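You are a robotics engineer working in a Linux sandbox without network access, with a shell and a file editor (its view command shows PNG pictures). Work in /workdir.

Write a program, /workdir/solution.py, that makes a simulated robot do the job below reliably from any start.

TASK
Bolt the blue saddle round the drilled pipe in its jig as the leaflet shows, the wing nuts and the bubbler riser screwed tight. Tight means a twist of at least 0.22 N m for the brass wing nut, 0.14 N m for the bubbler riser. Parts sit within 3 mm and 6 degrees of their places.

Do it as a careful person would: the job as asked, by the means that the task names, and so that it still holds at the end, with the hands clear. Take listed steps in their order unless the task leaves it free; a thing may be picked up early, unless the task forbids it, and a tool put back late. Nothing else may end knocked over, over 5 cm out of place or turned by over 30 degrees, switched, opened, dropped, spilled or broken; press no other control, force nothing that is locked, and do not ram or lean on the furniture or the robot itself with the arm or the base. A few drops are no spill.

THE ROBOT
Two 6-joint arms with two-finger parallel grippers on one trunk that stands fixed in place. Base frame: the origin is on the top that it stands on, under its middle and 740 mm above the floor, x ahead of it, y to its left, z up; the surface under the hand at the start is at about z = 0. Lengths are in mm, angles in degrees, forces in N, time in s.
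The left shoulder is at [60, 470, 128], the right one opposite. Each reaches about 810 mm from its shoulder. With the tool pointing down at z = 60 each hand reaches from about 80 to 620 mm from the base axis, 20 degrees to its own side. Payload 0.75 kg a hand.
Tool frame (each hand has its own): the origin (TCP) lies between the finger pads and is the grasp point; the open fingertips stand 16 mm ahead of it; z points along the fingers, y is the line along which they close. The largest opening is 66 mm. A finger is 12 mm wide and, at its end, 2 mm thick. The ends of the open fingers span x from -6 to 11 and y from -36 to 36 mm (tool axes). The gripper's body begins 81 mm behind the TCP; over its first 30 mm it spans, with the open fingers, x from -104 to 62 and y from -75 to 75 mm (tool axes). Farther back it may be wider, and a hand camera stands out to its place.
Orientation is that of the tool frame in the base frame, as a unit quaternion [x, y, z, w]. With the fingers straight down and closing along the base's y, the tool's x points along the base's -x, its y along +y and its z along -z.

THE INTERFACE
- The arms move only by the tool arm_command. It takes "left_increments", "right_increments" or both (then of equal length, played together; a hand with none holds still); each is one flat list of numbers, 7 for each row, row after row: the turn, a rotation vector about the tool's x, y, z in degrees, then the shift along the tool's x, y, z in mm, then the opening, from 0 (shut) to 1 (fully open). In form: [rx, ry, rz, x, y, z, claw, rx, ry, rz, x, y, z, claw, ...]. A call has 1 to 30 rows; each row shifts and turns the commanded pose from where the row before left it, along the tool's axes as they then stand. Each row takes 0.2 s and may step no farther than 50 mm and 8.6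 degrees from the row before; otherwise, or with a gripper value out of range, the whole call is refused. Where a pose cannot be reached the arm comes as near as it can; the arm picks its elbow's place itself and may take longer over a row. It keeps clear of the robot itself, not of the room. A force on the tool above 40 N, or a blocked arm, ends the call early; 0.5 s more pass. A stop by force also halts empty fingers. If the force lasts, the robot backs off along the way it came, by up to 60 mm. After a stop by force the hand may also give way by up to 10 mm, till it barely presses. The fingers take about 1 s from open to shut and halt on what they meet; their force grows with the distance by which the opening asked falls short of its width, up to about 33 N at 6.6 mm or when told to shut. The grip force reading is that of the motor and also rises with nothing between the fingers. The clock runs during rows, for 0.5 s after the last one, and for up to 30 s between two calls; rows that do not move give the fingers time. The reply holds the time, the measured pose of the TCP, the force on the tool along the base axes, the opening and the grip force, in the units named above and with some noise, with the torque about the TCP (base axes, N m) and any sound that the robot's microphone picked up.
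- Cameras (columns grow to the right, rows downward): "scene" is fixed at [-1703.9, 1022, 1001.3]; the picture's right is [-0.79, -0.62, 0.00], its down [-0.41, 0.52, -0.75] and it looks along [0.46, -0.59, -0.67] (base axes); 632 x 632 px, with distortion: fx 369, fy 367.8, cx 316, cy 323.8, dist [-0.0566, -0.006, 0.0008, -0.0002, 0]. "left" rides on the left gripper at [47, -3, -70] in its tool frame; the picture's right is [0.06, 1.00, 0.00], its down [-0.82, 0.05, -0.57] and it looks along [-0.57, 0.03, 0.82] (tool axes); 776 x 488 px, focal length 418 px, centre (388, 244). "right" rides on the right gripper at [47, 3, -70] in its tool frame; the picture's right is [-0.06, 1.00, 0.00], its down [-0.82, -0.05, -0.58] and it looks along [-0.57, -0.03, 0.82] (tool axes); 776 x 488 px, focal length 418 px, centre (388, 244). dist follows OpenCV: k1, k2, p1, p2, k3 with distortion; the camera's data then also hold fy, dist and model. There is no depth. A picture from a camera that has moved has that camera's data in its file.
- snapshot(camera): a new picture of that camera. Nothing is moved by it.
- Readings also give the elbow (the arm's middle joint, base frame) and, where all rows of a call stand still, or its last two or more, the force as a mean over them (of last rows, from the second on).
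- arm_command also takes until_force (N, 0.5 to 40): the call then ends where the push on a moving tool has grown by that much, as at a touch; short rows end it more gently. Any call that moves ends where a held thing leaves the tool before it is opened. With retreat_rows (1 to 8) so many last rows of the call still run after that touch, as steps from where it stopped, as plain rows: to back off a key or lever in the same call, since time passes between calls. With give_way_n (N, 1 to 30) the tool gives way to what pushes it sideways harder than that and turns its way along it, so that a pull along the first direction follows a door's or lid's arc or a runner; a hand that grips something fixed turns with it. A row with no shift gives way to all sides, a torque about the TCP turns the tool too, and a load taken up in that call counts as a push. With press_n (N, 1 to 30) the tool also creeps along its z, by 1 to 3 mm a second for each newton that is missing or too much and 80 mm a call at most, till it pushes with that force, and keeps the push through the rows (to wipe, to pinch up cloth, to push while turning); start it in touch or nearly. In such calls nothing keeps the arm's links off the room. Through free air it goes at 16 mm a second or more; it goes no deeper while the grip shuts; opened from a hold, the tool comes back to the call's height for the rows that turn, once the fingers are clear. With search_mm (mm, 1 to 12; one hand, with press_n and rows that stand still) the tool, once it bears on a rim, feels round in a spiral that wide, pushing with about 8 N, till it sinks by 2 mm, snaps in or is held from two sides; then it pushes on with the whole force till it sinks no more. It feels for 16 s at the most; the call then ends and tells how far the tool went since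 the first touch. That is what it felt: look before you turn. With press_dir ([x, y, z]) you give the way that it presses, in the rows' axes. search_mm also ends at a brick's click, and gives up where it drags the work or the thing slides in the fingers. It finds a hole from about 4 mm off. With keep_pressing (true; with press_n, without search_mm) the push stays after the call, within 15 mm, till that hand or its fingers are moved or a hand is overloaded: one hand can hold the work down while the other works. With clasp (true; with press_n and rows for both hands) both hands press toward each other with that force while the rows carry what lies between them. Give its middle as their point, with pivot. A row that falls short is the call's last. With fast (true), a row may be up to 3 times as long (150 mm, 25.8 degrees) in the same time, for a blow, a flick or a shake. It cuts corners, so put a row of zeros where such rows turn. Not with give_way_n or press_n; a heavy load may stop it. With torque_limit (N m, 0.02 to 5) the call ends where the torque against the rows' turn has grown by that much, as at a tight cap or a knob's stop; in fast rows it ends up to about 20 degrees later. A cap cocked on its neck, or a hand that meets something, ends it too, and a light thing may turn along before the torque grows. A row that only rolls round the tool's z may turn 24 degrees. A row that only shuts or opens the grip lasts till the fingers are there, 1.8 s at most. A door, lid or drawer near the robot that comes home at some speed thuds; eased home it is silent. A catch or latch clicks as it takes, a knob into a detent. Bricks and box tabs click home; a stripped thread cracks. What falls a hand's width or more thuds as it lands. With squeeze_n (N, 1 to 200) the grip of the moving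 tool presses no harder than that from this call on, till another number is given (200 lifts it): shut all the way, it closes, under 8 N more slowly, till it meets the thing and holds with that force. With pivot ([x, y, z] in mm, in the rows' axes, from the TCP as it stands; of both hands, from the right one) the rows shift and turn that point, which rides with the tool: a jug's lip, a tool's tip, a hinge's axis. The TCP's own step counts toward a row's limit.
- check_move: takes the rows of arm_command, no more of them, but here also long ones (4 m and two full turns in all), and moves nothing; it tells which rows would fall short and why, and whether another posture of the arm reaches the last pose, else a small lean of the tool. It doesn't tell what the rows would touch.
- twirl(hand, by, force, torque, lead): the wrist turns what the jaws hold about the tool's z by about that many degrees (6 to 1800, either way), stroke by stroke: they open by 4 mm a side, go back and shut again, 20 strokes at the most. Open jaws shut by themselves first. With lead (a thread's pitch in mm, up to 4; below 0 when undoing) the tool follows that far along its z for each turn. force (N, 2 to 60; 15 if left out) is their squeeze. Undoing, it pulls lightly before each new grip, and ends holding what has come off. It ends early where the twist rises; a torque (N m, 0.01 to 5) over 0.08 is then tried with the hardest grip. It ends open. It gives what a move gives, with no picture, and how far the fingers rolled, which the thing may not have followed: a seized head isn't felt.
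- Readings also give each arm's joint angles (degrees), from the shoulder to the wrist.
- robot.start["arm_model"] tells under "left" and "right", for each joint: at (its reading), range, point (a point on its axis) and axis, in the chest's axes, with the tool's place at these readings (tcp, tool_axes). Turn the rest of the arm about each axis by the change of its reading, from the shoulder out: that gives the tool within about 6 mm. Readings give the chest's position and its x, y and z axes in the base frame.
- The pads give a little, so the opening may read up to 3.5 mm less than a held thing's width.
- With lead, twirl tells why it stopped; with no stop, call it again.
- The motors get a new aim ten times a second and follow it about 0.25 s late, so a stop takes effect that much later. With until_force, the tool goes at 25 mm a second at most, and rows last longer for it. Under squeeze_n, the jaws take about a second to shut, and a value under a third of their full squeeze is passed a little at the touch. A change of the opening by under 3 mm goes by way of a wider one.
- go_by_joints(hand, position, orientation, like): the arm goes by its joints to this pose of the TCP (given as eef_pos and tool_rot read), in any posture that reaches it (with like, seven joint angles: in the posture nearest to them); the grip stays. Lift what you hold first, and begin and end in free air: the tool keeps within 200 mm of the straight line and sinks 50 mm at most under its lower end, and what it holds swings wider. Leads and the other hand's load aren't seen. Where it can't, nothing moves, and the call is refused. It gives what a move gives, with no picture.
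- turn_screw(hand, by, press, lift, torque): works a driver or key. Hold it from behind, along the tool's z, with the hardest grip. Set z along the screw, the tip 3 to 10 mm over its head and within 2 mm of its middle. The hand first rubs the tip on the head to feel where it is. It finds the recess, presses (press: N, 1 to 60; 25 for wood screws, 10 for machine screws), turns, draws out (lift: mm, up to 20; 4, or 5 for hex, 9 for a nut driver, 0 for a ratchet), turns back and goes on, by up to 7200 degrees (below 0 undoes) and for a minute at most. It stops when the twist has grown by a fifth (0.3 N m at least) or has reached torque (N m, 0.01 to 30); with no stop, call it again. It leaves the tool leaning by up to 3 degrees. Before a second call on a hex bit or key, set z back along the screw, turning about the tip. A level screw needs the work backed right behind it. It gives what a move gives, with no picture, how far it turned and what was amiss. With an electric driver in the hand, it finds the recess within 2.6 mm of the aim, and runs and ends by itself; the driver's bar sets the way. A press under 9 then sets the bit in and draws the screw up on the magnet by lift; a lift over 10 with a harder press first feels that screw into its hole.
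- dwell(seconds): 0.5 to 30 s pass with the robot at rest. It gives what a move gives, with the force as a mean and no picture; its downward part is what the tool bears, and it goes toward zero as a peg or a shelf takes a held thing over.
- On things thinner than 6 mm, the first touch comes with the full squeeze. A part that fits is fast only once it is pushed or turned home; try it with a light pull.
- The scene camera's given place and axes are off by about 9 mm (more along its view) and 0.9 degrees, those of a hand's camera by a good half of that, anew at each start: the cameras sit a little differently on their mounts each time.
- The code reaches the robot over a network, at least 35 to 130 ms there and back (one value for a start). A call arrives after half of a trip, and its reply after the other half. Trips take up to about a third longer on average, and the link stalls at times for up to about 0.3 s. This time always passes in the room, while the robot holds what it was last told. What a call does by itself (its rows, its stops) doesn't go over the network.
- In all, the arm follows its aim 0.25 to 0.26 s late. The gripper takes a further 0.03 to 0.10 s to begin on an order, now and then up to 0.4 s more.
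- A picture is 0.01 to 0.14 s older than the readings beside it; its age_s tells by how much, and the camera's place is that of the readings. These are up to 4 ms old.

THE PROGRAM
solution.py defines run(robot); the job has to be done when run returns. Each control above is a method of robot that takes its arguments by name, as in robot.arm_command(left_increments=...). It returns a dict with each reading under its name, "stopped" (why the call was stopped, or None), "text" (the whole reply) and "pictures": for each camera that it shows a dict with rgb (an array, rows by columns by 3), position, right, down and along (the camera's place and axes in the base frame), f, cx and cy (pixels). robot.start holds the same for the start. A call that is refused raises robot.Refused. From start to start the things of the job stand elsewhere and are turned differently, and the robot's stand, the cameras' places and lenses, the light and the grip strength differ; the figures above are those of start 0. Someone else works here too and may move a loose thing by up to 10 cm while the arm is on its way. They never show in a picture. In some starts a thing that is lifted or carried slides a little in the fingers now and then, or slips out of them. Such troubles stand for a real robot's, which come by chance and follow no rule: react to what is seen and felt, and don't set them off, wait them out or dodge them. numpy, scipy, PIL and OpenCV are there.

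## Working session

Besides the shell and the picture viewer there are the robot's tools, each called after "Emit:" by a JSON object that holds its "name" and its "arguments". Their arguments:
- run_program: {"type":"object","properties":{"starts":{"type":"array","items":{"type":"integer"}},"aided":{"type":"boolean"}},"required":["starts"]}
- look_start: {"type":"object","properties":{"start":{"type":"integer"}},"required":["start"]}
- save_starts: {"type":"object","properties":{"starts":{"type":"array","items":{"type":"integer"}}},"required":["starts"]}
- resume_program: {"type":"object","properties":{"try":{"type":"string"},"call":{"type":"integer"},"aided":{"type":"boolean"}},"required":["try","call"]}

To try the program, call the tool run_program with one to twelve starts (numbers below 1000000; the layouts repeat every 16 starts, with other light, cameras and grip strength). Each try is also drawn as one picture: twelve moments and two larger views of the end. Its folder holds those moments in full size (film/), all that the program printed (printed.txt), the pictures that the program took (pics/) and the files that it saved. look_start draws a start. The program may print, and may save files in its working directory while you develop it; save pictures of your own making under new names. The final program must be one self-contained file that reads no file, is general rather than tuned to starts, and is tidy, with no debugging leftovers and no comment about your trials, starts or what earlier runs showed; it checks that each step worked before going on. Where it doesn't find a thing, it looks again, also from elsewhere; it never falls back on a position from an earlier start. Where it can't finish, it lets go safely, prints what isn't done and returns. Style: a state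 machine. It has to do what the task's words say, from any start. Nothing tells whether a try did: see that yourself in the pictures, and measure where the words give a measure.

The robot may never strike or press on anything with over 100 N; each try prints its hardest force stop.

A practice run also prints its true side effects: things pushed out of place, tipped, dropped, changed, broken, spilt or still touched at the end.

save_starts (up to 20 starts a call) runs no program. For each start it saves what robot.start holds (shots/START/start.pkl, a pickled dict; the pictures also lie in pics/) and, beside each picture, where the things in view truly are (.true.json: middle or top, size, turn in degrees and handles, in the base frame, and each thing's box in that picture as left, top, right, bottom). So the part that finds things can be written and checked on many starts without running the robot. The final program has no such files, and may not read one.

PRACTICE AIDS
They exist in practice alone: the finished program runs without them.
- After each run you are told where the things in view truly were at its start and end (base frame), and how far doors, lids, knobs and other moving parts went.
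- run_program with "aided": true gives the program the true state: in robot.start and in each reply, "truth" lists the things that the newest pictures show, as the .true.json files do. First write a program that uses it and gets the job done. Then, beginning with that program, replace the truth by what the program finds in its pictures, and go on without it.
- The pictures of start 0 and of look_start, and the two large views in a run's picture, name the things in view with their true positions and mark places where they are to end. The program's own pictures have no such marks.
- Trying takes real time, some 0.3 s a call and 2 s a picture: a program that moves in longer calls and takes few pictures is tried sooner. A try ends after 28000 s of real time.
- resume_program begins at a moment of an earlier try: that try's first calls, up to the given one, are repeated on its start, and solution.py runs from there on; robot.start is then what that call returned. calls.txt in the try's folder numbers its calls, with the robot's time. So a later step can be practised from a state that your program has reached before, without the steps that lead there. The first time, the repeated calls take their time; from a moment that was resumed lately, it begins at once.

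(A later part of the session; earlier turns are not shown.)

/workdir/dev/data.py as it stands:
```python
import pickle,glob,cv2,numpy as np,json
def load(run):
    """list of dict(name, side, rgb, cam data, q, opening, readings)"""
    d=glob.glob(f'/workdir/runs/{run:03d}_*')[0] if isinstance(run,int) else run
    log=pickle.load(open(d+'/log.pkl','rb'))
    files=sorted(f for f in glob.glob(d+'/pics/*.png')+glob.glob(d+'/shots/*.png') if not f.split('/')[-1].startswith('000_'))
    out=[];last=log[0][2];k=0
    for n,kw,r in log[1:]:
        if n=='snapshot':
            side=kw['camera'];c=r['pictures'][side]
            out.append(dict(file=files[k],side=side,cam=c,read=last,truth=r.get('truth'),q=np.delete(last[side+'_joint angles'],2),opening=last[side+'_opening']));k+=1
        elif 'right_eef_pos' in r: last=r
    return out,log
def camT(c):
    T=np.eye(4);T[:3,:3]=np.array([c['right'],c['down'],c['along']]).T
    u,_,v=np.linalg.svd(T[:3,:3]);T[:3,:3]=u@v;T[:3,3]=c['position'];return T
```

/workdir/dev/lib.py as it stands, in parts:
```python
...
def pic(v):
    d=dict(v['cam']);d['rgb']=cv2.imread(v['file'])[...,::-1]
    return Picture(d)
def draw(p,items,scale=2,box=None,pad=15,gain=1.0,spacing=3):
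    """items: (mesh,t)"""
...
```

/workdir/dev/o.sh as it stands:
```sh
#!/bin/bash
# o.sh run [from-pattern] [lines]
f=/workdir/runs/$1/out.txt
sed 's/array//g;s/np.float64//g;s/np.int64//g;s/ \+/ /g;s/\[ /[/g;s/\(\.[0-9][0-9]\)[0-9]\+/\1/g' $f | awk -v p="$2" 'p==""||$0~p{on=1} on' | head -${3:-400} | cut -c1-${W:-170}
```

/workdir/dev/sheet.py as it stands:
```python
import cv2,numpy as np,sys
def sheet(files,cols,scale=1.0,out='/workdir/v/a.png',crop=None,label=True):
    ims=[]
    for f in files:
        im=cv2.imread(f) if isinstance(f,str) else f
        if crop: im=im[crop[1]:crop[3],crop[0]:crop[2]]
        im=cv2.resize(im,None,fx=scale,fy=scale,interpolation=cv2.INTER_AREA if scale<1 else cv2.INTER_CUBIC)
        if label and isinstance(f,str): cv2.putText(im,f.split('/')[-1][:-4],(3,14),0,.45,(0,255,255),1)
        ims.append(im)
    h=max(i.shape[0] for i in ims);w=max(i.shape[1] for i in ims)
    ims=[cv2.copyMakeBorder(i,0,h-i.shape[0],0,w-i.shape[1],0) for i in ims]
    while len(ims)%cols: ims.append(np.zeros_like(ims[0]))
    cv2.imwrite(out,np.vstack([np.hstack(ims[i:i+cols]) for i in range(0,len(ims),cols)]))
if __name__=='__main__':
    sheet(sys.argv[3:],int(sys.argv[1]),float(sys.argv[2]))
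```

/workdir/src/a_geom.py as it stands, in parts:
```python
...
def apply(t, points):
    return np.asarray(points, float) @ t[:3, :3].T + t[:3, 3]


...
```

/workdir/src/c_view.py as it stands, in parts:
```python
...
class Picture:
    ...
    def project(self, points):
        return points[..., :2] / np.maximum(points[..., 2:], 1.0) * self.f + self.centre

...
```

```bash
cd /workdir; dev/o.sh 017_start3 | grep -v '^ jig\|^>> c\|^ settled'
```

```text
bolt [([340.0, -190.0, 51.0], -30.0, 0, [35.0, 66.0]), ([260.0, -190.0, 51.0], -90.0, 0, [35.0, 66.0])]
half [([299.0, -190.0, 36.0], 90.0, 0, [26.0, 46.0])]
pipe [([299.0, -190.0, 48.0], -90.0, 7, [29.0, 66.0])]
grommet [([301.0, -191.0, 67.0], 124.0, 1, [56.0, 78.0])]
outlet [([300.0, -190.0, 72.0], -90.0, 2, [48.0, 96.0])]
 seated bolt 0.72 [-0.07 -0.14 0. 0.04 -0.01 0. ] [39.93 -0.14 35. 0.03 -0.03 60. ]
 seated bolt 0.79 [0.21 -0.16 -0. -0.02 0.02 -0. ] [-39.79 -0.16 35. -0.02 0.02 -0. ]
== choose washer @ call 204 shot 1
>> fetch washer 285.8
 grip washer 4.9 (([0. , 0. , 0.9]), ([2.5, 0. , 12.5]), ((270), (12), (0)))
 pick 16 0.9 0.95 [-0.27 -0.55 0.67 -0.02 -0.01 -3.45]
 pick 2 0.88 0.86 [-0.13 -0.03 0.27 0.01 0.13 -0.93]
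 shut 18.4 26.6 [0.29 0.09 0.37 -0.83 0.38 0.3 ]
 load 0.56 18.4 [-0.6 -0.04 1.18 0.26 -0.37 0.59]
>> fit washer 326.2
 load 0.72 18.4 [-0.53 -0.01 0.56 0.63 -1.14 0.61]
 load 0.81 18.4 [-0.52 -0.11 0.85 -0.03 0.65 0.46]
 lined True [0.27 0.17 13.78 -0.32 -0.14 0.78]
 sunk [-0.25 -0.17 8.77 -0.7 0.43 0.68] [-1.1, -1.1, -0.3]
 down 4 [0.22 0.32 4.55 0.14 -0.15 0.02] [3.6, 3.0, -1.0]
 placed 0.0 0.0 [0.18 0.6 -2.98 1.18 -0.14 0.56] [([340.0, -190.0, 53.0], 1.0, 4, [51.0, 55.0])]
 seated bolt 0.0 [0. 0. 0. -0. -0. -0.] [-39.79 -0.16 35. -0.02 0.02 -0. ]
== choose washer @ call 236 shot 7
>> fetch washer 349.2
 grip washer 5.7 (([0. , 0. , 0.9]), ([2.5, 0. , 12.5]), ((75), (-24), (0)))
 pick 16 0.86 0.91 [-0.34 0.32 -0.02 0.07 0.03 -0.33]
 pick 2 0.89 0.92 [0.18 0.25 -0.36 0.26 -0.05 0.28]
 shut 18.7 26.1 [-1.75 1.06 -0.49 -0.14 0.07 0.38]
 load 0.54 18.7 [0.01 0.14 -1.2 0.08 -3.44 0.13]
>> fit washer 376.4
 slid? 0.4 0.37 [-3.04 -0.08 5.38 -0.02 -9.37 0.7 ]
 load 0.4 18.7 [-0.01 0.35 -0.7 -0.71 -2.4 4.51]
 load 0.5 18.7 [0.32 -0.42 -0.01 0.67 2.21 -3.9 ]
 lined True [0.12 0.43 14.29 0.13 0.08 0.03]
 sunk [0.54 0.71 11.08 -0.13 0.31 0.11] [-1.9, -2.0, 4.8]
 sunk [1.09 2.11 9.08 -0.39 0.56 0.21] [-3.2, -4.1, 11.2]
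 down 6 [1.1 1.94 9.18 0.66 -0.35 -0.22] [0.8, 1.2, 3.4]
 slid? 0.18 0.56 [-2.56 -0.2 5.06 -1.72 27.88 5.34]
 load 0.56 18.2 [-2.56 -0.2 5.06 -1.72 27.88 5.34]
 lined True [0.53 0.22 14. 0.46 0.67 -0.92]
 sunk [0.79 -0.02 10.49 -0.06 0.6 -0.73] [-0.1, -2.2, 3.7]
 sunk [1.3 1.17 9.96 -0.16 0.29 -0.59] [-2.2, -3.0, 6.8]
 load 0.63 18.2 [0.13 0.13 -0.63 -0.03 -1.79 0.41]
 lined True [1.31 0.22 14.25 -0.1 -0.04 -0.15]
 sunk [1.18 0.45 10.04 -0.63 0.21 0.03] [-0.8, -2.7, 2.4]
 sunk [1.91 1.49 10.11 -0.84 -0.09 0.21] [-1.5, -2.9, 6.2]
 load 0.6 18.2 [0.21 0.01 -0.59 -0. -0.12 -0.38]
 lined True [-0.32 0.61 14.59 0.07 -0.17 0.24]
 sunk [-0.37 0.47 10.26 -0.69 0.25 0.26] [-1.0, -0.5, 3.6]
 sunk [0.81 1.66 10.34 -0.91 0.15 0.28] [-2.0, -3.0, 6.7]
 load 0.59 18.2 [0.24 0.03 -0.56 -0.05 -0.6 0.26]
 lined True [0.2 1.38 13.92 -0.21 0.39 0.07]
 sunk [-0.1 1.35 9.69 -0.83 0.46 0.34] [-0.5, -0.1, 0.8]
 sunk [-0.28 0.74 5.04 -1.55 0.74 0.37] [-1.1, -0.6, 1.3]
 down 6 [0.88 0.96 6.44 -0.15 -0.15 0.22] [1.0, 2.7, 0.3]
 placed 0.69 0.69 [0.27 -0.12 -1.54 -3.39 1.68 0.02] [([340.0, -190.0, 57.0], 0.0, 2, [56.0, 59.0]), ([260.0, -190.0, 54.0], -129.0, 2, [53.0, 56.0])]
== choose @ call 293 shot 17
>> finish None 436.1
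```

```bash
cd /workdir/dev; cat > f1.py <<'E'
from lib import *
"""f1.py run kindname [scale] [which...]: draw the logged fits"""
run='/workdir/runs/'+sys.argv[1];V,L=load(run);F=pickle.load(open(run+'/fits.pkl','rb'))
K={k.name:k for k in globals().values() if isinstance(k,Kind)}
ims=[];sc=float(sys.argv[3]) if len(sys.argv)>3 else 3;first=int(sys.argv[4]) if len(sys.argv)>4 else 0;n=int(sys.argv[5]) if len(sys.argv)>5 else 12
for name,views,merit,_ in F:
    i,t,t0=views[-1]
    if name.endswith(sys.argv[2]) and i>=first:
        p=pic(V[i]);k=K[name];c=p.project(apply(t,k.middle));r=max(30,1.5*k.size*p.f/apply(t,k.middle)[2])
        im=draw(p,[(k.mesh,t)],sc,[c[0]-r,c[1]-r,c[0]+r,c[1]+r],gain=1.3,spacing=5)
        if im.size:
            im=cv2.resize(im,(260,260),interpolation=cv2.INTER_AREA);cv2.putText(im,f'{i} {merit:.2f}',(3,14),0,.5,(0,255,255),1);ims.append(im)
sheet(ims[:n],min(n,4 if n<=12 else 6),1)
E
python3 f1.py 017_start3 washer 3 0 18
```

```text
(no output)
```

View /workdir/v/a.png

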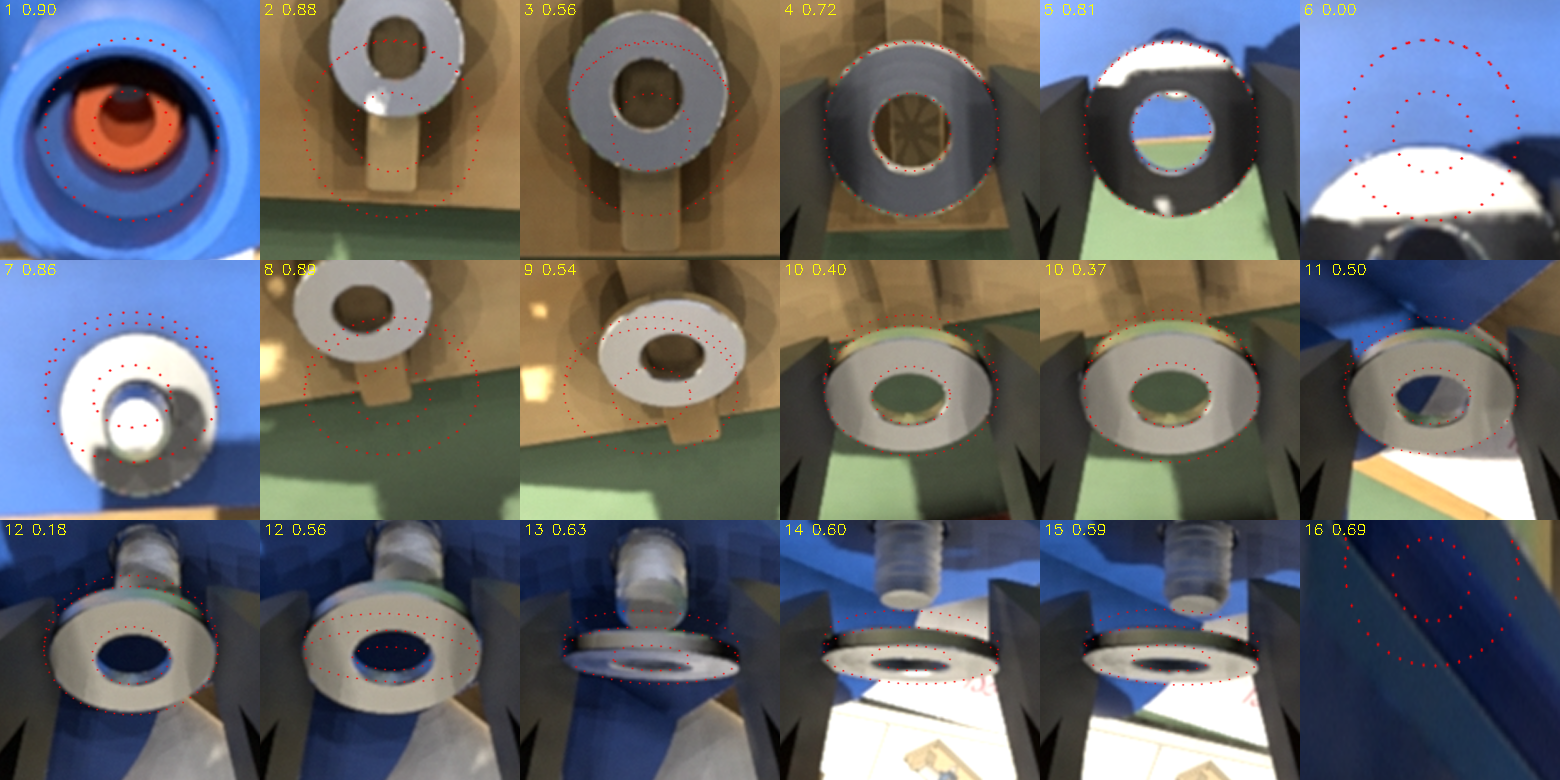

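```bash
cd /workdir && ls && wc -l src/*
```

```text
dev
keep
pics
runs
shots
solution.py
src
start0
v
   98 src/a_geom.py
  100 src/b_mesh.py
  201 src/c_view.py
   26 src/d_kin.py
  220 src/e_arm.py
   80 src/f_models.py
  109 src/g_calib.py
  131 src/h_kinds.py
  166 src/i_find.py
   58 src/j_room.py
  242 src/k_hand.py
  168 src/z_job.py
 1599 total
```

```bash
cd /workdir && cat src/a_geom.py src/b_mesh.py src/c_view.py
```

```text
from functools import cached_property

import cv2
import numpy as np
from scipy.spatial import ConvexHull
from scipy.spatial.transform import Rotation


# ---------------------------------------------------------------- geometry (mm, degrees)

def turn(vector):
    return cv2.Rodrigues(np.radians(np.asarray(vector, float)))[0]


def turn_of(matrix):
    return Rotation.from_matrix(matrix[:3, :3]).as_rotvec(degrees=True)


def pose(x=0.0, y=0.0, z=0.0, rx=0.0, ry=0.0, rz=0.0):
    """A shift with a turn given as a rotation vector."""
    out = np.eye(4)
    out[:3, :3] = turn([rx, ry, rz])
    out[:3, 3] = x, y, z
    return out


def frame(position, axes):
    out = np.eye(4)
    out[:3, :3] = axes[:3, :3]
    out[:3, 3] = position
    return out


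def inv(t):
    return frame(-t[:3, :3].T @ t[:3, 3], t[:3, :3].T)


def apply(t, points):
    return np.asarray(points, float) @ t[:3, :3].T + t[:3, 3]


def six(t):
    return np.r_[t[:3, 3], turn_of(t)]


def nudged(t, step):
    """t shifted and turned about its own origin, along the axes of its parent."""
    return frame(t[:3, 3] + step[:3], turn(step[3:6]) @ t[:3, :3])


def gap(a, b):
    """The step with which nudged() takes b to a."""
    return np.r_[a[:3, 3] - b[:3, 3], turn_of(a[:3, :3] @ b[:3, :3].T)]


def yaw_of(t):
    return np.degrees(np.arctan2(t[1, 0] - t[0, 1], t[0, 0] + t[1, 1]))


def lean_of(t):
    return np.degrees(np.arccos(np.clip(t[2, 2], -1, 1)))


def wrap(angle, period=360.0):
    return (angle + period / 2) % period - period / 2


def norm(v):
    return np.linalg.norm(v, axis=-1)


def unit(v):
    return v / np.maximum(norm(v), 1e-9)[..., None]


def swing_to(a, b):
    """The least turn, as a rotation vector, that takes direction a to direction b."""
    axis = np.cross(a, b)
    return np.degrees(np.arctan2(norm(axis), np.dot(a, b))) * (unit(axis) if norm(axis) > 1e-9 else np.array([1.0, 0, 0]))


def grid(*axes):
    return np.stack(np.meshgrid(*axes, indexing="ij"), -1).reshape(-1, len(axes))


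def about(span, step):
    """Evenly spaced numbers from -span to span."""
    return step * np.arange(-int(span / step), int(span / step) + 1)


def precision(*sigmas):
    return np.diag(1 / np.concatenate([np.atleast_1d(s) for s in sigmas]).astype(float) ** 2)


def slopes(function, x, step=1e-3):
    """A function's value and its Jacobian."""
    value = function(x)
    return value, np.stack([(function(x + d) - value) / step for d in step * np.eye(len(x))], -1)
# ---------------------------------------------------------------- shapes

class Solid:
    """A skin over rings of points. The rings run anticlockwise about the way in which they advance."""

    def __init__(self, rings, trust=1.0, lines=None):
        rings = np.asarray(rings, float)
        self.rings = np.concatenate([0 * rings[:1] + rings[0].mean(0), rings, 0 * rings[:1] + rings[-1].mean(0)])
        self.trust = trust
        self.lines = lines or {}

    def moved(self, t):
        return Solid(apply(t, self.rings[1:-1]), self.trust, self.lines)

    @cached_property
    def planes(self):
        """Outward normals and offsets of its hull."""
        return np.unique(ConvexHull(self.rings.reshape(-1, 3)).equations.round(3), axis=0)


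def circle(radius, z, n=36):
    a = np.arange(n) * 2 * np.pi / n
    return np.c_[radius * np.cos(a), radius * np.sin(a), np.full(n, float(z))]


def hexagon(flats, z, n=36):
    """Corners on the x axis."""
    a = np.arange(n) * 360 / n
    return circle(flats / 2 / np.cos(np.radians(wrap(a + 30, 60))), z, n)


def lathe(profile, n=36, **how):
    return Solid([circle(r, z, n) for r, z in profile], **how)


def block(x0, x1, y0, y1, z0, z1, **how):
    (x0, x1), (y0, y1) = sorted((x0, x1)), sorted((y0, y1))
    return Solid([[(x0, y0, z), (x1, y0, z), (x1, y1, z), (x0, y1, z)] for z in (z0, z1)], **how)


class Mesh:
    """Triangles that hide things, and edges that may show in a picture."""

    def __init__(self, solids):
        points, quads, ends, sides, trust, drawn = [], [], [], [], [], []
        first_point = first_quad = 0
        for solid in solids:
            m, n = solid.rings.shape[:2]
            at = first_point + np.arange(m * n).reshape(m, n)
            on = np.roll(at, -1, 1)
            quad = first_quad + np.arange((m - 1) * n).reshape(m - 1, n)
            points.append(solid.rings.reshape(-1, 3))
            quads.append(np.stack([at[:-1], on[:-1], on[1:], at[1:]], -1).reshape(-1, 4))
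            ends += [np.stack([at[1:-1], on[1:-1]], -1), np.stack([at[1:-2], at[2:-1]], -1)]
            sides += [np.stack([quad[:-1], quad[1:]], -1), np.stack([quad, np.roll(quad, 1, 1)], -1)[1:-1]]
            trust += [np.repeat([solid.lines.get(i, solid.trust) for i in range(m - 2)], n),
                      np.full((m - 3) * n, solid.trust)]
            drawn += [np.repeat([i in solid.lines for i in range(m - 2)], n), np.zeros((m - 3) * n, bool)]
            first_point += m * n
            first_quad += (m - 1) * n
        self.points, self.quads = np.concatenate(points), np.concatenate(quads)
        corner = self.points[self.quads]
        self.normals = unit(np.cross(corner[:, 2] - corner[:, 0], corner[:, 3] - corner[:, 1]))
        self.middles = corner.mean(1)
        ends, sides = (np.concatenate([a.reshape(-1, 2) for a in group]) for group in (ends, sides))
        trust, drawn = np.concatenate(trust), np.concatenate(drawn)
        fold = (self.normals[sides[:, 0]] * self.normals[sides[:, 1]]).sum(1)
        keep = (trust > 0) & (drawn | (fold < 0.9999))
        self.ends, self.sides, self.trust = ends[keep], sides[keep], trust[keep]
        self.crease = (drawn | (fold < 0.87))[keep]

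    def facing(self, eye):
        return ((eye - self.middles) * self.normals).sum(1) > 0

    @cached_property
    def cloud(self):
        """Points spread evenly over the surface."""
        spacing = np.clip(np.ptp(self.points, axis=0).max() / 50, 2, 12)
        points = []
        for a, b, c, d in self.points[self.quads]:
            u, v = grid(*(np.linspace(0, 1, 2 + int(max(norm(e), norm(f)) / spacing))
                          for e, f in ((b - a, c - d), (d - a, c - b)))).T[..., None]
            points.append((a + (b - a) * u) * (1 - v) + (d + (c - d) * u) * v)
        points = np.concatenate(points)
        return points[np.unique(np.rint(points / spacing), axis=0, return_index=True)[1]]

    @cached_property
    def box(self):
        return block(*np.c_[self.points.min(0), self.points.max(0)].ravel())


def strap(half_width, sections, **how):
    """A band as wide as x runs; each section gives y and z of its upper face, then of its lower face."""
    return Solid([[(-half_width, y0, z0), (half_width, y0, z0), (half_width, y1, z1), (-half_width, y1, z1)]
                  for y0, z0, y1, z1 in sections], **how)


def spot(radius, n=24, trust=1.0):
    """A round mark on a face, such as the mouth of a hole."""
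    return lathe([(radius, 0), (radius, 0.02)], n, trust=0, lines={1: trust})
# ---------------------------------------------------------------- pictures and edge fitting

OPPONENT = np.array([[0.35, 0.45, 0.20], [1.10, -1.10, 0.0], [-0.45, -0.45, 0.90]], np.float32)


class Picture:
    """One picture of a hand camera; 'blind' marks the pixels that the fingers cover."""

    def __init__(self, data):
        self.rgb = np.ascontiguousarray(data["rgb"][..., :3])
        self.height, self.width = self.rgb.shape[:2]
        self.f = float(data["f"])
        self.centre = np.array([data["cx"], data["cy"]], float) - 0.5
        self.smooth = cv2.GaussianBlur(self.rgb.astype(np.float32), (0, 0), 0.7)
        self.colour = self.smooth @ OPPONENT.T
        self.set_blind(np.zeros((self.height, self.width), bool))

    def set_blind(self, mask):
        self.blind, self._bins = mask, {}

    def project(self, points):
        return points[..., :2] / np.maximum(points[..., 2:], 1.0) * self.f + self.centre

    def ray(self, pixel):
        pixel = np.asarray(pixel, float)
        return np.concatenate([(pixel - self.centre) / self.f, np.ones(pixel.shape[:-1] + (1,))], -1)

    def look_up(self, image, pixels):
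        u = np.clip(np.rint(pixels[..., 0]), 0, self.width - 1).astype(int)
        v = np.clip(np.rint(pixels[..., 1]), 0, self.height - 1).astype(int)
        return image[v, u]

    def shows(self, pixels, margin=3):
        inside = ((pixels >= margin) & (pixels < [self.width - margin, self.height - margin])).all(-1)
        return inside & ~self.look_up(self.blind, pixels)

    def silhouette(self, bodies, margin=0):
        """The pixels that bodies cover, given as (mesh, pose in the camera frame)."""
        mask = np.zeros((self.height, self.width), np.uint8)
        for mesh, t in bodies:
            quads = apply(t, mesh.points)[mesh.quads[mesh.facing(inv(t)[:3, 3])]]
            for quad in self.project(quads[(quads[..., 2] > 5).all(1)]):
                cv2.fillConvexPoly(mask, np.rint(quad).astype(np.int32), 1)
        return cv2.dilate(mask, cv2.getStructuringElement(cv2.MORPH_ELLIPSE, (2 * margin + 1,) * 2)) > 0

    @cached_property
    def chroma(self):
        """Red and blue against green, on a log scale."""
        tone = np.log(self.smooth + 20)
        return tone[..., ::2] - tone[..., 1:2]

    def likeness(self, hues, pixels):
        """How much the pixels look like one of the hues, from 0 to 1."""
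        chroma = self.look_up(self.chroma, pixels)
        return np.max([np.exp(-0.5 * (norm(chroma - hue[:2]) / hue[2]) ** 2) for hue in hues], 0)

    def edge_bins(self, spread):
        """For eight directions, how clearly an edge runs across that direction, from 0 to 1."""
        if spread not in self._bins:
            tone = np.log(self.smooth + 30) @ (OPPONENT * np.float32([[0.6], [1.0], [1.0]])).T
            tone = cv2.GaussianBlur(tone, (0, 0), 0.45 * spread)
            dx, dy = cv2.Sobel(tone, -1, 1, 0) / 8, cv2.Sobel(tone, -1, 0, 1) / 8
            xx, xy, yy = (dx * dx).sum(2), (dx * dy).sum(2), (dy * dy).sum(2)
            power = xx + yy + (0.05 / (0.8 + 0.45 * spread)) ** 2
            bins = [((xx - yy) * np.cos(a) + 2 * xy * np.sin(a)) / power for a in np.arange(8) * np.pi / 4]
            bins = np.maximum(np.stack(bins, -1), -0.3).astype(np.float32)
            bins[self.blind] = 0
            bins[[0, -1]] = bins[:, [0, -1]] = 0
            self._bins[spread] = bins
        return self._bins[spread]

    def edges_near(self, pixels, normals, reach):
        """For each point, the offset along its normal of the likeliest edge, and that edge's clarity."""
        steps = np.arange(-2 * reach - 1.5, 2 * reach + 1.6, 0.5)
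        line = pixels[:, None] + steps[None, :, None] * normals[:, None]
        along = normals[:, None, ::-1] * [1, -1]
        profile = sum(cv2.remap(self.colour, (line + k * along).astype(np.float32), None, cv2.INTER_LINEAR,
                                borderMode=cv2.BORDER_REPLICATE) for k in (-1, 0, 1)) / 3
        slope = norm(profile[:, 2:] - profile[:, :-2])
        before, here, after = slope[:, :-2], slope[:, 1:-1], slope[:, 2:]
        peak = (here >= before) & (here > after) & self.shows(line[:, 2:-2], 2)
        offset = steps[2:-2] + 0.25 * np.clip((before - after) / np.minimum(before - 2 * here + after, -1e-6), -1, 1)
        merit = peak * here / (here + 15) * np.exp(-0.5 * (offset / reach) ** 2)
        best = np.arange(len(pixels)), merit.argmax(1)
        return offset[best], (merit[best] > 0) * here[best] ** 2 / (here[best] ** 2 + 36)


def hidden(points, bodies):
    """Which points (camera frame) lie behind the bodies, given as (mesh, pose in the camera frame)."""
    covered = np.zeros(len(points), bool)
    if not len(points):
        return covered
    rays = np.c_[points[:, :2] / points[:, 2:], np.ones(len(points))].astype(np.float32)
    for mesh, t in bodies:
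        quads = apply(t, mesh.points)[mesh.quads[mesh.facing(inv(t)[:3, 3])]]
        quads = quads[(quads[..., 2] > 5).all(1)]
        flat = quads[..., :2] / quads[..., 2:]
        quads = quads[((flat.max(1) > rays[:, :2].min(0)) & (flat.min(1) < rays[:, :2].max(0))).all(1)]
        faces = np.concatenate([quads[:, [0, 1, 2]], quads[:, [0, 2, 3]]])
        faces = faces[np.abs(np.linalg.det(faces)) > 1e-3]
        if len(faces):
            shares = (rays @ np.linalg.inv(faces).astype(np.float32).transpose(1, 2, 0).reshape(3, -1))
            a, b, c = np.split(shares, 3, axis=1)
            nearer = (a + b + c) * (points[:, 2:] - 0.7).astype(np.float32) > 1
            covered |= ((np.minimum(np.minimum(a, b), c) >= 0) & nearer).any(1)
    return covered


class Outline:
    """Points on those edges of a mesh that a picture should show."""

    def __init__(self, picture, mesh, t, others=(), spacing=4.0, whole=False):
        front = mesh.facing(inv(t)[:3, 3])[mesh.sides]
        rim = front[:, 0] != front[:, 1]
        edges = np.flatnonzero(rim | (mesh.crease & front[:, 0]))
        ends = apply(t, mesh.points[mesh.ends[edges]])
        length = norm(picture.project(ends[:, 1]) - picture.project(ends[:, 0])) * (ends[..., 2] > 15).all(1)
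        run = np.r_[0, np.cumsum(np.minimum(length, 1500))]
        marks = np.arange(spacing / 2, run[-1], spacing)
        at = np.searchsorted(run, marks) - 1
        share = ((marks - run[at]) / np.diff(run)[at])[:, None]
        seen = ends[at, 0] * (1 - share) + ends[at, 1] * share
        keep = picture.shows(picture.project(seen)) | whole
        keep[keep] = ~hidden(seen[keep], [(mesh, t), *others])
        self.edges, self.share = edges[at[keep]], share[keep]
        a, b = mesh.points[mesh.ends[self.edges]].transpose(1, 0, 2)
        self.points, self.ways = a + (b - a) * self.share, unit(b - a)
        self.weights = mesh.trust[self.edges] * np.where(rim[self.edges], 1.0, 0.7)
        self.picture = picture

    def place(self, t):
        """Pixels and normals with the mesh at pose t."""
        points = apply(t, self.points)
        pixels = self.picture.project(points)
        way = unit(self.picture.project(points + 0.1 * self.ways @ t[:3, :3].T) - pixels)
        return pixels, way[:, ::-1] * [1, -1]

    def sweep(self, t, shifts, spread):
        """Mean edge clarity under the outline at pose t, for each of many shifts along the camera's axes."""
        picture, normals = self.picture, self.place(t)[1]
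        which = np.rint(np.arctan2(normals[:, 1], normals[:, 0]) * 8 / np.pi).astype(np.int32) % 8
        points, shifts = apply(t, self.points).astype(np.float32), np.asarray(shifts, np.float32)
        bins, weights = picture.edge_bins(spread).ravel(), np.float32(self.weights / max(self.weights.sum(), 1e-9))
        out = []
        for first in range(0, len(shifts), 400):
            x, y, z = (shifts[first:first + 400, k, None] + points[:, k] for k in range(3))
            scale = picture.f / np.maximum(z, 1)
            u = np.clip(x * scale + float(picture.centre[0] + 0.5), 0, picture.width - 1).astype(np.int32)
            v = np.clip(y * scale + float(picture.centre[1] + 0.5), 0, picture.height - 1).astype(np.int32)
            out.append(bins.take((v * picture.width + u) * 8 + which) @ weights)
        return np.concatenate(out)

    def search(self, poses, shifts, spread):
        """The best of some poses under many shifts, and its score."""
        merit = np.array([self.sweep(t, shifts, spread) for t in poses])
        i, k = np.unravel_index(merit.argmax(), merit.shape)
        return pose(*shifts[k]) @ poses[i], merit[i, k]


class Fit:
    """Gauss-Newton fit of parameters x to the edges in pictures.

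    layout(x) lists (picture, mesh, pose in the camera frame, fitted); a mesh that is not fitted only hides.
    """

    def __init__(self, layout, x, mean, information, reaches=(4, 2.5, 1.5, 1.0, 1.0), spacing=4.0):
        x = np.array(x, float)
        for reach in reaches:
            items = layout(x)
            found = []
            for i, (picture, mesh, t, fitted) in enumerate(items):
                if fitted:
                    others = [(m, u) for k, (p, m, u, _) in enumerate(items) if p is picture and k != i]
                    outline = Outline(picture, mesh, t, others, spacing)
                    if len(outline.points):
                        pixels, normals = outline.place(t)
                        offset, clarity = picture.edges_near(pixels, normals, reach)
                        found.append((i, outline, normals, (pixels * normals).sum(1) + offset, clarity))
            self.x, self.information, self.support, self.seen = x, 0 * information, {}, {}
            if not found:
                return

            def misses(y):
                at = layout(y)
                return np.concatenate([(o.picture.project(apply(at[i][2], o.points)) * n).sum(1) - aim
                                       for i, o, n, aim, _ in found])

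            miss, jacobian = slopes(misses, x)
            weight = np.concatenate([o.weights * clarity for _, o, _, _, clarity in found]) * spacing / 4
            step = np.zeros(len(x))
            for _ in range(4):
                robust = weight / (1 + ((miss + jacobian @ step) / (0.55 * reach)) ** 2)
                own = jacobian.T @ (jacobian * robust[:, None])
                step = np.linalg.solve(own + information, information @ (mean - x) - jacobian.T @ (robust * miss))
            x = x + step
            close = np.abs(miss + jacobian @ step) < 1.0
            for i, outline, _, _, clarity in found:
                hit, close = close[:len(clarity)], close[len(clarity):]
                self.seen[i] = outline.weights.sum() * spacing
                self.support[i] = (outline.weights * clarity * hit).sum() / outline.weights.sum()
            self.x, self.information = x, own
```

```bash
cd /workdir && cat src/d_kin.py src/e_arm.py
```

```text
# ---------------------------------------------------------------- the right arm's kinematics

SHOULDER = np.array([60.0, -470.0, 128.0])
UPPER_ARM, FOREARM, HAND = np.array([60.0, 0.0, 300.0]), 300.0, 200.0
JOINT_LOW = np.array([-175.0, -104.0, 2.0, -175.0, -105.0, -175.0])
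JOINT_HIGH = np.array([175.0, 70.0, 178.0, 175.0, 126.0, 175.0])
CAMERA_MOUNT = pose(47.3, 2.8, -69.95, -26.88, -28.45, 90.24)


def forward(q):
    return (pose(*SHOULDER, rz=q[0]) @ pose(ry=q[1]) @ pose(*UPPER_ARM, ry=q[2]) @ pose(z=FOREARM, rz=q[3])
            @ pose(ry=q[4]) @ pose(z=HAND, rz=q[5]))


def joints_for(tool):
    """Elbow-up joint angles for a tool pose; beyond its reach, those of the stretched arm."""
    wrist = tool[:3, 3] - HAND * tool[:3, 2] - SHOULDER
    upper, span = norm(UPPER_ARM), norm(wrist)
    swing = np.degrees(np.arctan2(wrist[1], wrist[0]))
    dip = np.degrees(np.arctan2(norm(wrist[:2]), wrist[2]))
    at_shoulder, at_wrist = (np.degrees(np.arccos(np.clip((a * a + span * span - b * b) / (2 * a * span), -1, 1)))
                             for a, b in ((upper, FOREARM), (FOREARM, upper)))
    lift = dip - at_shoulder - np.degrees(np.arctan2(UPPER_ARM[0], UPPER_ARM[2]))
    rest = (turn([0, 0, swing]) @ turn([0, dip + at_wrist, 0])).T @ tool[:3, :3]
    return np.r_[swing, lift, dip + at_wrist - lift, np.degrees(
        [np.arctan2(rest[1, 2], rest[0, 2]), np.arccos(np.clip(rest[2, 2], -1, 1)), np.arctan2(rest[2, 1], -rest[2, 0])])]
# ---------------------------------------------------------------- the arm

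FULL_OPENING, FINGERTIP, PAD_X = 66.0, 16.0, 2.5
DOWN = np.diag([-1.0, 1.0, -1.0, 1.0])


class Trouble(Exception):
    """A step did not work out."""


def finger_solids(opening):
    """Both fingers in the tool frame: the tapered blades first, then their knuckles."""
    blades, knuckles = [], []
    for side in (-1, 1):
        rings = []
        for z, back, front, inner, outer in ((-42.0, -22.6, 20.1, 5.9, 27.4), (15.95, -1.2, 8.9, -0.1, 1.3)):
            y0, y1 = sorted(side * (opening / 2 + y) for y in (inner, outer))
            rings.append([(back, y0, z), (front, y0, z), (front, y1, z), (back, y1, z)])
        blades.append(Solid(rings, lines={0: 0.0}))
        knuckles.append(block(-25, 25.5, side * (opening / 2 + 6), side * (opening / 2 + 45), -55, -42, trust=0))
    return blades + knuckles


def hand_solids(opening):
    """The fingers, their slides, the camera, the gripper's body and the wrist."""
    return finger_solids(opening) + [
        block(-25, 25.5, -opening / 2 - 45, opening / 2 + 45, -81, -55), block(35, 80, -24, 24, -110, -56),
        block(-35, 62, -75, 75, -130, -81), block(-104, 62, -32, 32, -160, -81), block(-45, 45, -45, 45, -250, -160)]


class Arm:
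    """The right arm. Poses given to it and taken from it are true ones: the calibration is applied here.

    The joints stick, so each is commanded past its goal by a lead that depends on the way it moves.
    """

    def __init__(self, robot):
        self.robot = robot
        self.offsets, self.mount, self.base = np.zeros(6), CAMERA_MOUNT, np.eye(4)
        camera = self.camera_as_read(robot.start["pictures"]["right"])
        self.bias = (camera @ inv(CAMERA_MOUNT))[:3, 3] - robot.start["right_eef_pos"]
        self.take(robot.start)
        self.command, self.claw = self.read, self.opening
        self.learned = np.zeros((2, 6))

    @staticmethod
    def camera_as_read(data):
        u, _, v = np.linalg.svd(np.array([data["right"], data["down"], data["along"]], float).T)
        return frame(data["position"], u @ v)

    def take(self, reply):
        self.reply = reply
        self.read = frame(self.bias + reply["right_eef_pos"], Rotation.from_quat(reply["right_tool_rot"]).as_matrix())
        self.opening = reply["right_opening"]

    @property
    def q(self):
        return joints_for(self.read) + self.offsets

    @property
    def tool(self):
        return self.base @ forward(self.q)

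    def joints(self, tool):
        return joints_for(inv(self.base) @ tool)

    def look(self):
        data = self.robot.snapshot(camera="right")["pictures"]["right"]
        self.read = self.camera_as_read(data) @ inv(CAMERA_MOUNT)
        return self.develop(data, self.opening)

    def develop(self, data, opening):
        picture = Picture(data)
        picture.q_read = joints_for(self.camera_as_read(data) @ inv(CAMERA_MOUNT))
        picture.opening = opening
        self.register(picture)
        return picture

    def register(self, picture, margin=4):
        """Give the picture its true pose and mark what the fingers cover."""
        picture.tool = self.base @ forward(picture.q_read + self.offsets)
        picture.camera = picture.tool @ self.mount
        picture.view = inv(picture.camera)
        mask = np.zeros(picture.blind.shape, np.uint8)
        for solid in finger_solids(picture.opening):
            corners = picture.project(apply(inv(self.mount), solid.rings.reshape(-1, 3)))
            cv2.fillConvexPoly(mask, cv2.convexHull(np.rint(corners).astype(np.int32)), 1)
        picture.set_blind(cv2.dilate(mask, cv2.getStructuringElement(cv2.MORPH_ELLIPSE, (2 * margin + 1,) * 2)) > 0)

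    def lead(self, q, way):
        reach = (306 * np.sin(np.radians(q[1] + 11.3)) + FOREARM * np.sin(np.radians(q[1] + q[2]))) / 100
        rising = np.array([0.2, 0.0, 0.2, 0.05, 0.05, 0.2]) + self.learned[1]
        falling = np.array([-0.2, min(-0.4, 0.6 - 0.45 * reach), -0.65, -0.05, -0.05, -0.2]) + self.learned[0]
        return np.where(way > 0, rising, falling)

    def path(self, start, goal, step, swing):
        """Evenly spaced poses up to goal; the roll goes the way that stays within the wrist's range."""
        tip = swing_to(start[:3, 2], goal[:3, 2])
        roll = yaw_of((turn(tip) @ start[:3, :3]).T @ goal[:3, :3])
        wrist = joints_for(goal)[5] - joints_for(start)[5]
        roll = wrist + wrap(roll - wrist)
        shift = goal[:3, 3] - start[:3, 3]
        count = max(1, int(np.ceil(max(norm(shift) / step, np.hypot(norm(tip), roll) / swing))))
        return [frame(start[:3, 3] + k * shift, turn(k * tip) @ start[:3, :3] @ turn([0, 0, k * roll]))
                for k in np.arange(1, count + 1) / count]

    def arc(self, start, goal, step, swing):
        """Poses up to goal with all joints turning evenly."""
        a, b = self.joints(start), self.joints(goal)
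        count = 1 + int(max(1.2 * norm(goal[:3, 3] - start[:3, 3]) / step, norm(b - a) / swing))
        return [self.base @ forward(a + k * (b - a)) for k in np.arange(1, count + 1) / count]

    def strain(self, tool):
        """How awkward a pose is for the arm; infinite if it cannot be held."""
        q = self.joints(tool)
        span = norm(tool[:3, 3] - HAND * tool[:3, 2] - SHOULDER)
        if span > 600 or q[4] < 12 or (q < JOINT_LOW + 4).any() or (q > JOINT_HIGH - 4).any():
            return np.inf
        return (max(span - 550, 0) / 25) ** 2 + (q[5] / 170) ** 4

    def send(self, commands, claw=None, hold=0, **options):
        """Play commanded poses, given as they would be read."""
        self.claw = self.claw if claw is None else claw
        grip = float(np.clip(self.claw / FULL_OPENING, 0, 1))
        longer = 3 if options.get("fast") else 1
        rows = []
        for command in commands:
            step = six(inv(self.command) @ command)
            pieces = int(max(norm(step[:3]) / 49.0, norm(step[3:]) / 8.4) / longer) + 1
            for k in range(pieces, 0, -1):
                step = six(inv(self.command) @ command) / k
                step = np.r_[step[:3].round(1), step[3:].round(2)]
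                rows.append([*step[3:], *step[:3], grip])
                self.command = self.command @ pose(*step)
        rows += [[0.0] * 6 + [grip]] * hold
        for first in range(0, len(rows), 30):
            self.take(self.robot.arm_command(
                right_increments=[float(v) for row in rows[first:first + 30] for v in row], **options))
            if self.reply["stopped"] or "out of reach" in self.reply["text"]:
                self.command = self.read
                return False
        return True

    def follow(self, poses, claw=None, hold=0, learn=True, slack=0.12, **options):
        """Go through true poses, leading each joint by its friction."""
        at, aim = self.q, joints_for(self.command) + self.offsets
        way, turned_at, commands = np.zeros(6), at, []
        for target in poses:
            q = self.joints(target)
            moving = np.abs(q - at) > slack
            turned_at = np.where(moving & (np.sign(q - at) != way), at, turned_at)
            way, at = np.where(moving, np.sign(q - at), way), np.where(moving, q, at)
            aim = np.where(moving, q + self.lead(q, way), aim)
            commands.append(forward(np.clip(aim - self.offsets, JOINT_LOW + 0.5, JOINT_HIGH - 0.5)))
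        done = self.send(commands, claw, hold, **options)
        if done and learn:
            for j in np.flatnonzero(np.abs(at - turned_at) > 0.6):
                miss = np.clip(at[j] - self.q[j], -0.6, 0.6)
                self.learned[:, j] += miss * np.where([way[j] < 0, way[j] > 0], 0.5, 0.15)
            self.learned = np.clip(self.learned, -1.2, 1.2)
        return done

    def move(self, *goals, step=40.0, swing=7.5, **how):
        poses, start = [], self.tool
        for goal in goals:
            poses += self.path(start, goal, step, swing)
            start = goal
        return self.follow(poses, **how)

    def levers(self, point):
        """Where a point of the tool is, and how it goes for each degree of the three big joints."""
        q = self.q
        return slopes(lambda big: apply(self.base @ forward(np.r_[big, q[3:]]), point), q[:3])

    def idle(self):
        """The command under which no joint is about to slip."""
        q = self.q
        return q + np.r_[(self.lead(q, 1) + self.lead(q, -1))[:3] / 2, 0, 0, 0]

    def creep(self, change, rows=2, **options):
        """Turn some joints by a little, while the others stay stuck where they are."""
        q, way = self.q, np.sign(change)
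        aim = joints_for(self.command) + self.offsets
        edge = q + self.lead(q, way) - 0.08 * way
        aim = np.where(way, way * np.maximum(way * aim, way * edge) + change, self.idle())
        step = gap(forward(aim - self.offsets), self.command)
        return self.send([nudged(self.command, step * np.sqrt(k / rows)) for k in range(1, rows + 1)], **options)

    def line_up(self, point, target, above, within, height=0.8, tries=16):
        """Creep until a point of the tool stands above a target, such that the shoulder alone can take it there."""
        for _ in range(tries):
            at, levers = self.levers(point)
            shear = np.eye(3)
            shear[:2, 2] = -levers[:2, 1] / levers[2, 1]
            miss, levers = shear @ (target - at) + [0, 0, above], shear @ levers
            if norm(miss[:2]) < within and abs(miss[2]) < height:
                return True
            change = np.zeros(6)
            change[[0, 2]] = np.linalg.solve(levers[:2, ::2], miss[:2])
            change[[0, 2]] *= np.abs(change[[0, 2]]) * norm(levers[:2, ::2].T) > 0.65 * within
            rise = miss[2] - levers[2] @ change[:3]
            change[1] = rise / levers[2, 1] * (abs(rise) > 0.7 * height)
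            if not self.creep(np.sign(change) * np.clip(0.8 * np.abs(change), 0.05, 1.0)):
                break
        return False

    def sink(self, depth, point, **options):
        """Lower a point of the tool by turning the shoulder alone."""
        return self.creep(np.eye(6)[1] * (0.08 - depth / self.levers(point)[1][2, 1]), 2 + int(abs(depth) / 2), **options)

    def resync(self):
        """Make the commanded pose known again after the robot has changed it. For free air only."""
        aim = forward(self.idle() - self.offsets)
        try:
            self.take(self.robot.go_by_joints(
                hand="right", position=(aim[:3, 3] - self.bias).tolist(),
                orientation=Rotation.from_matrix(aim[:3, :3]).as_quat().tolist(), like=self.reply["right_joint angles"]))
            self.command = aim
        except self.robot.Refused:
            self.command = self.read
```

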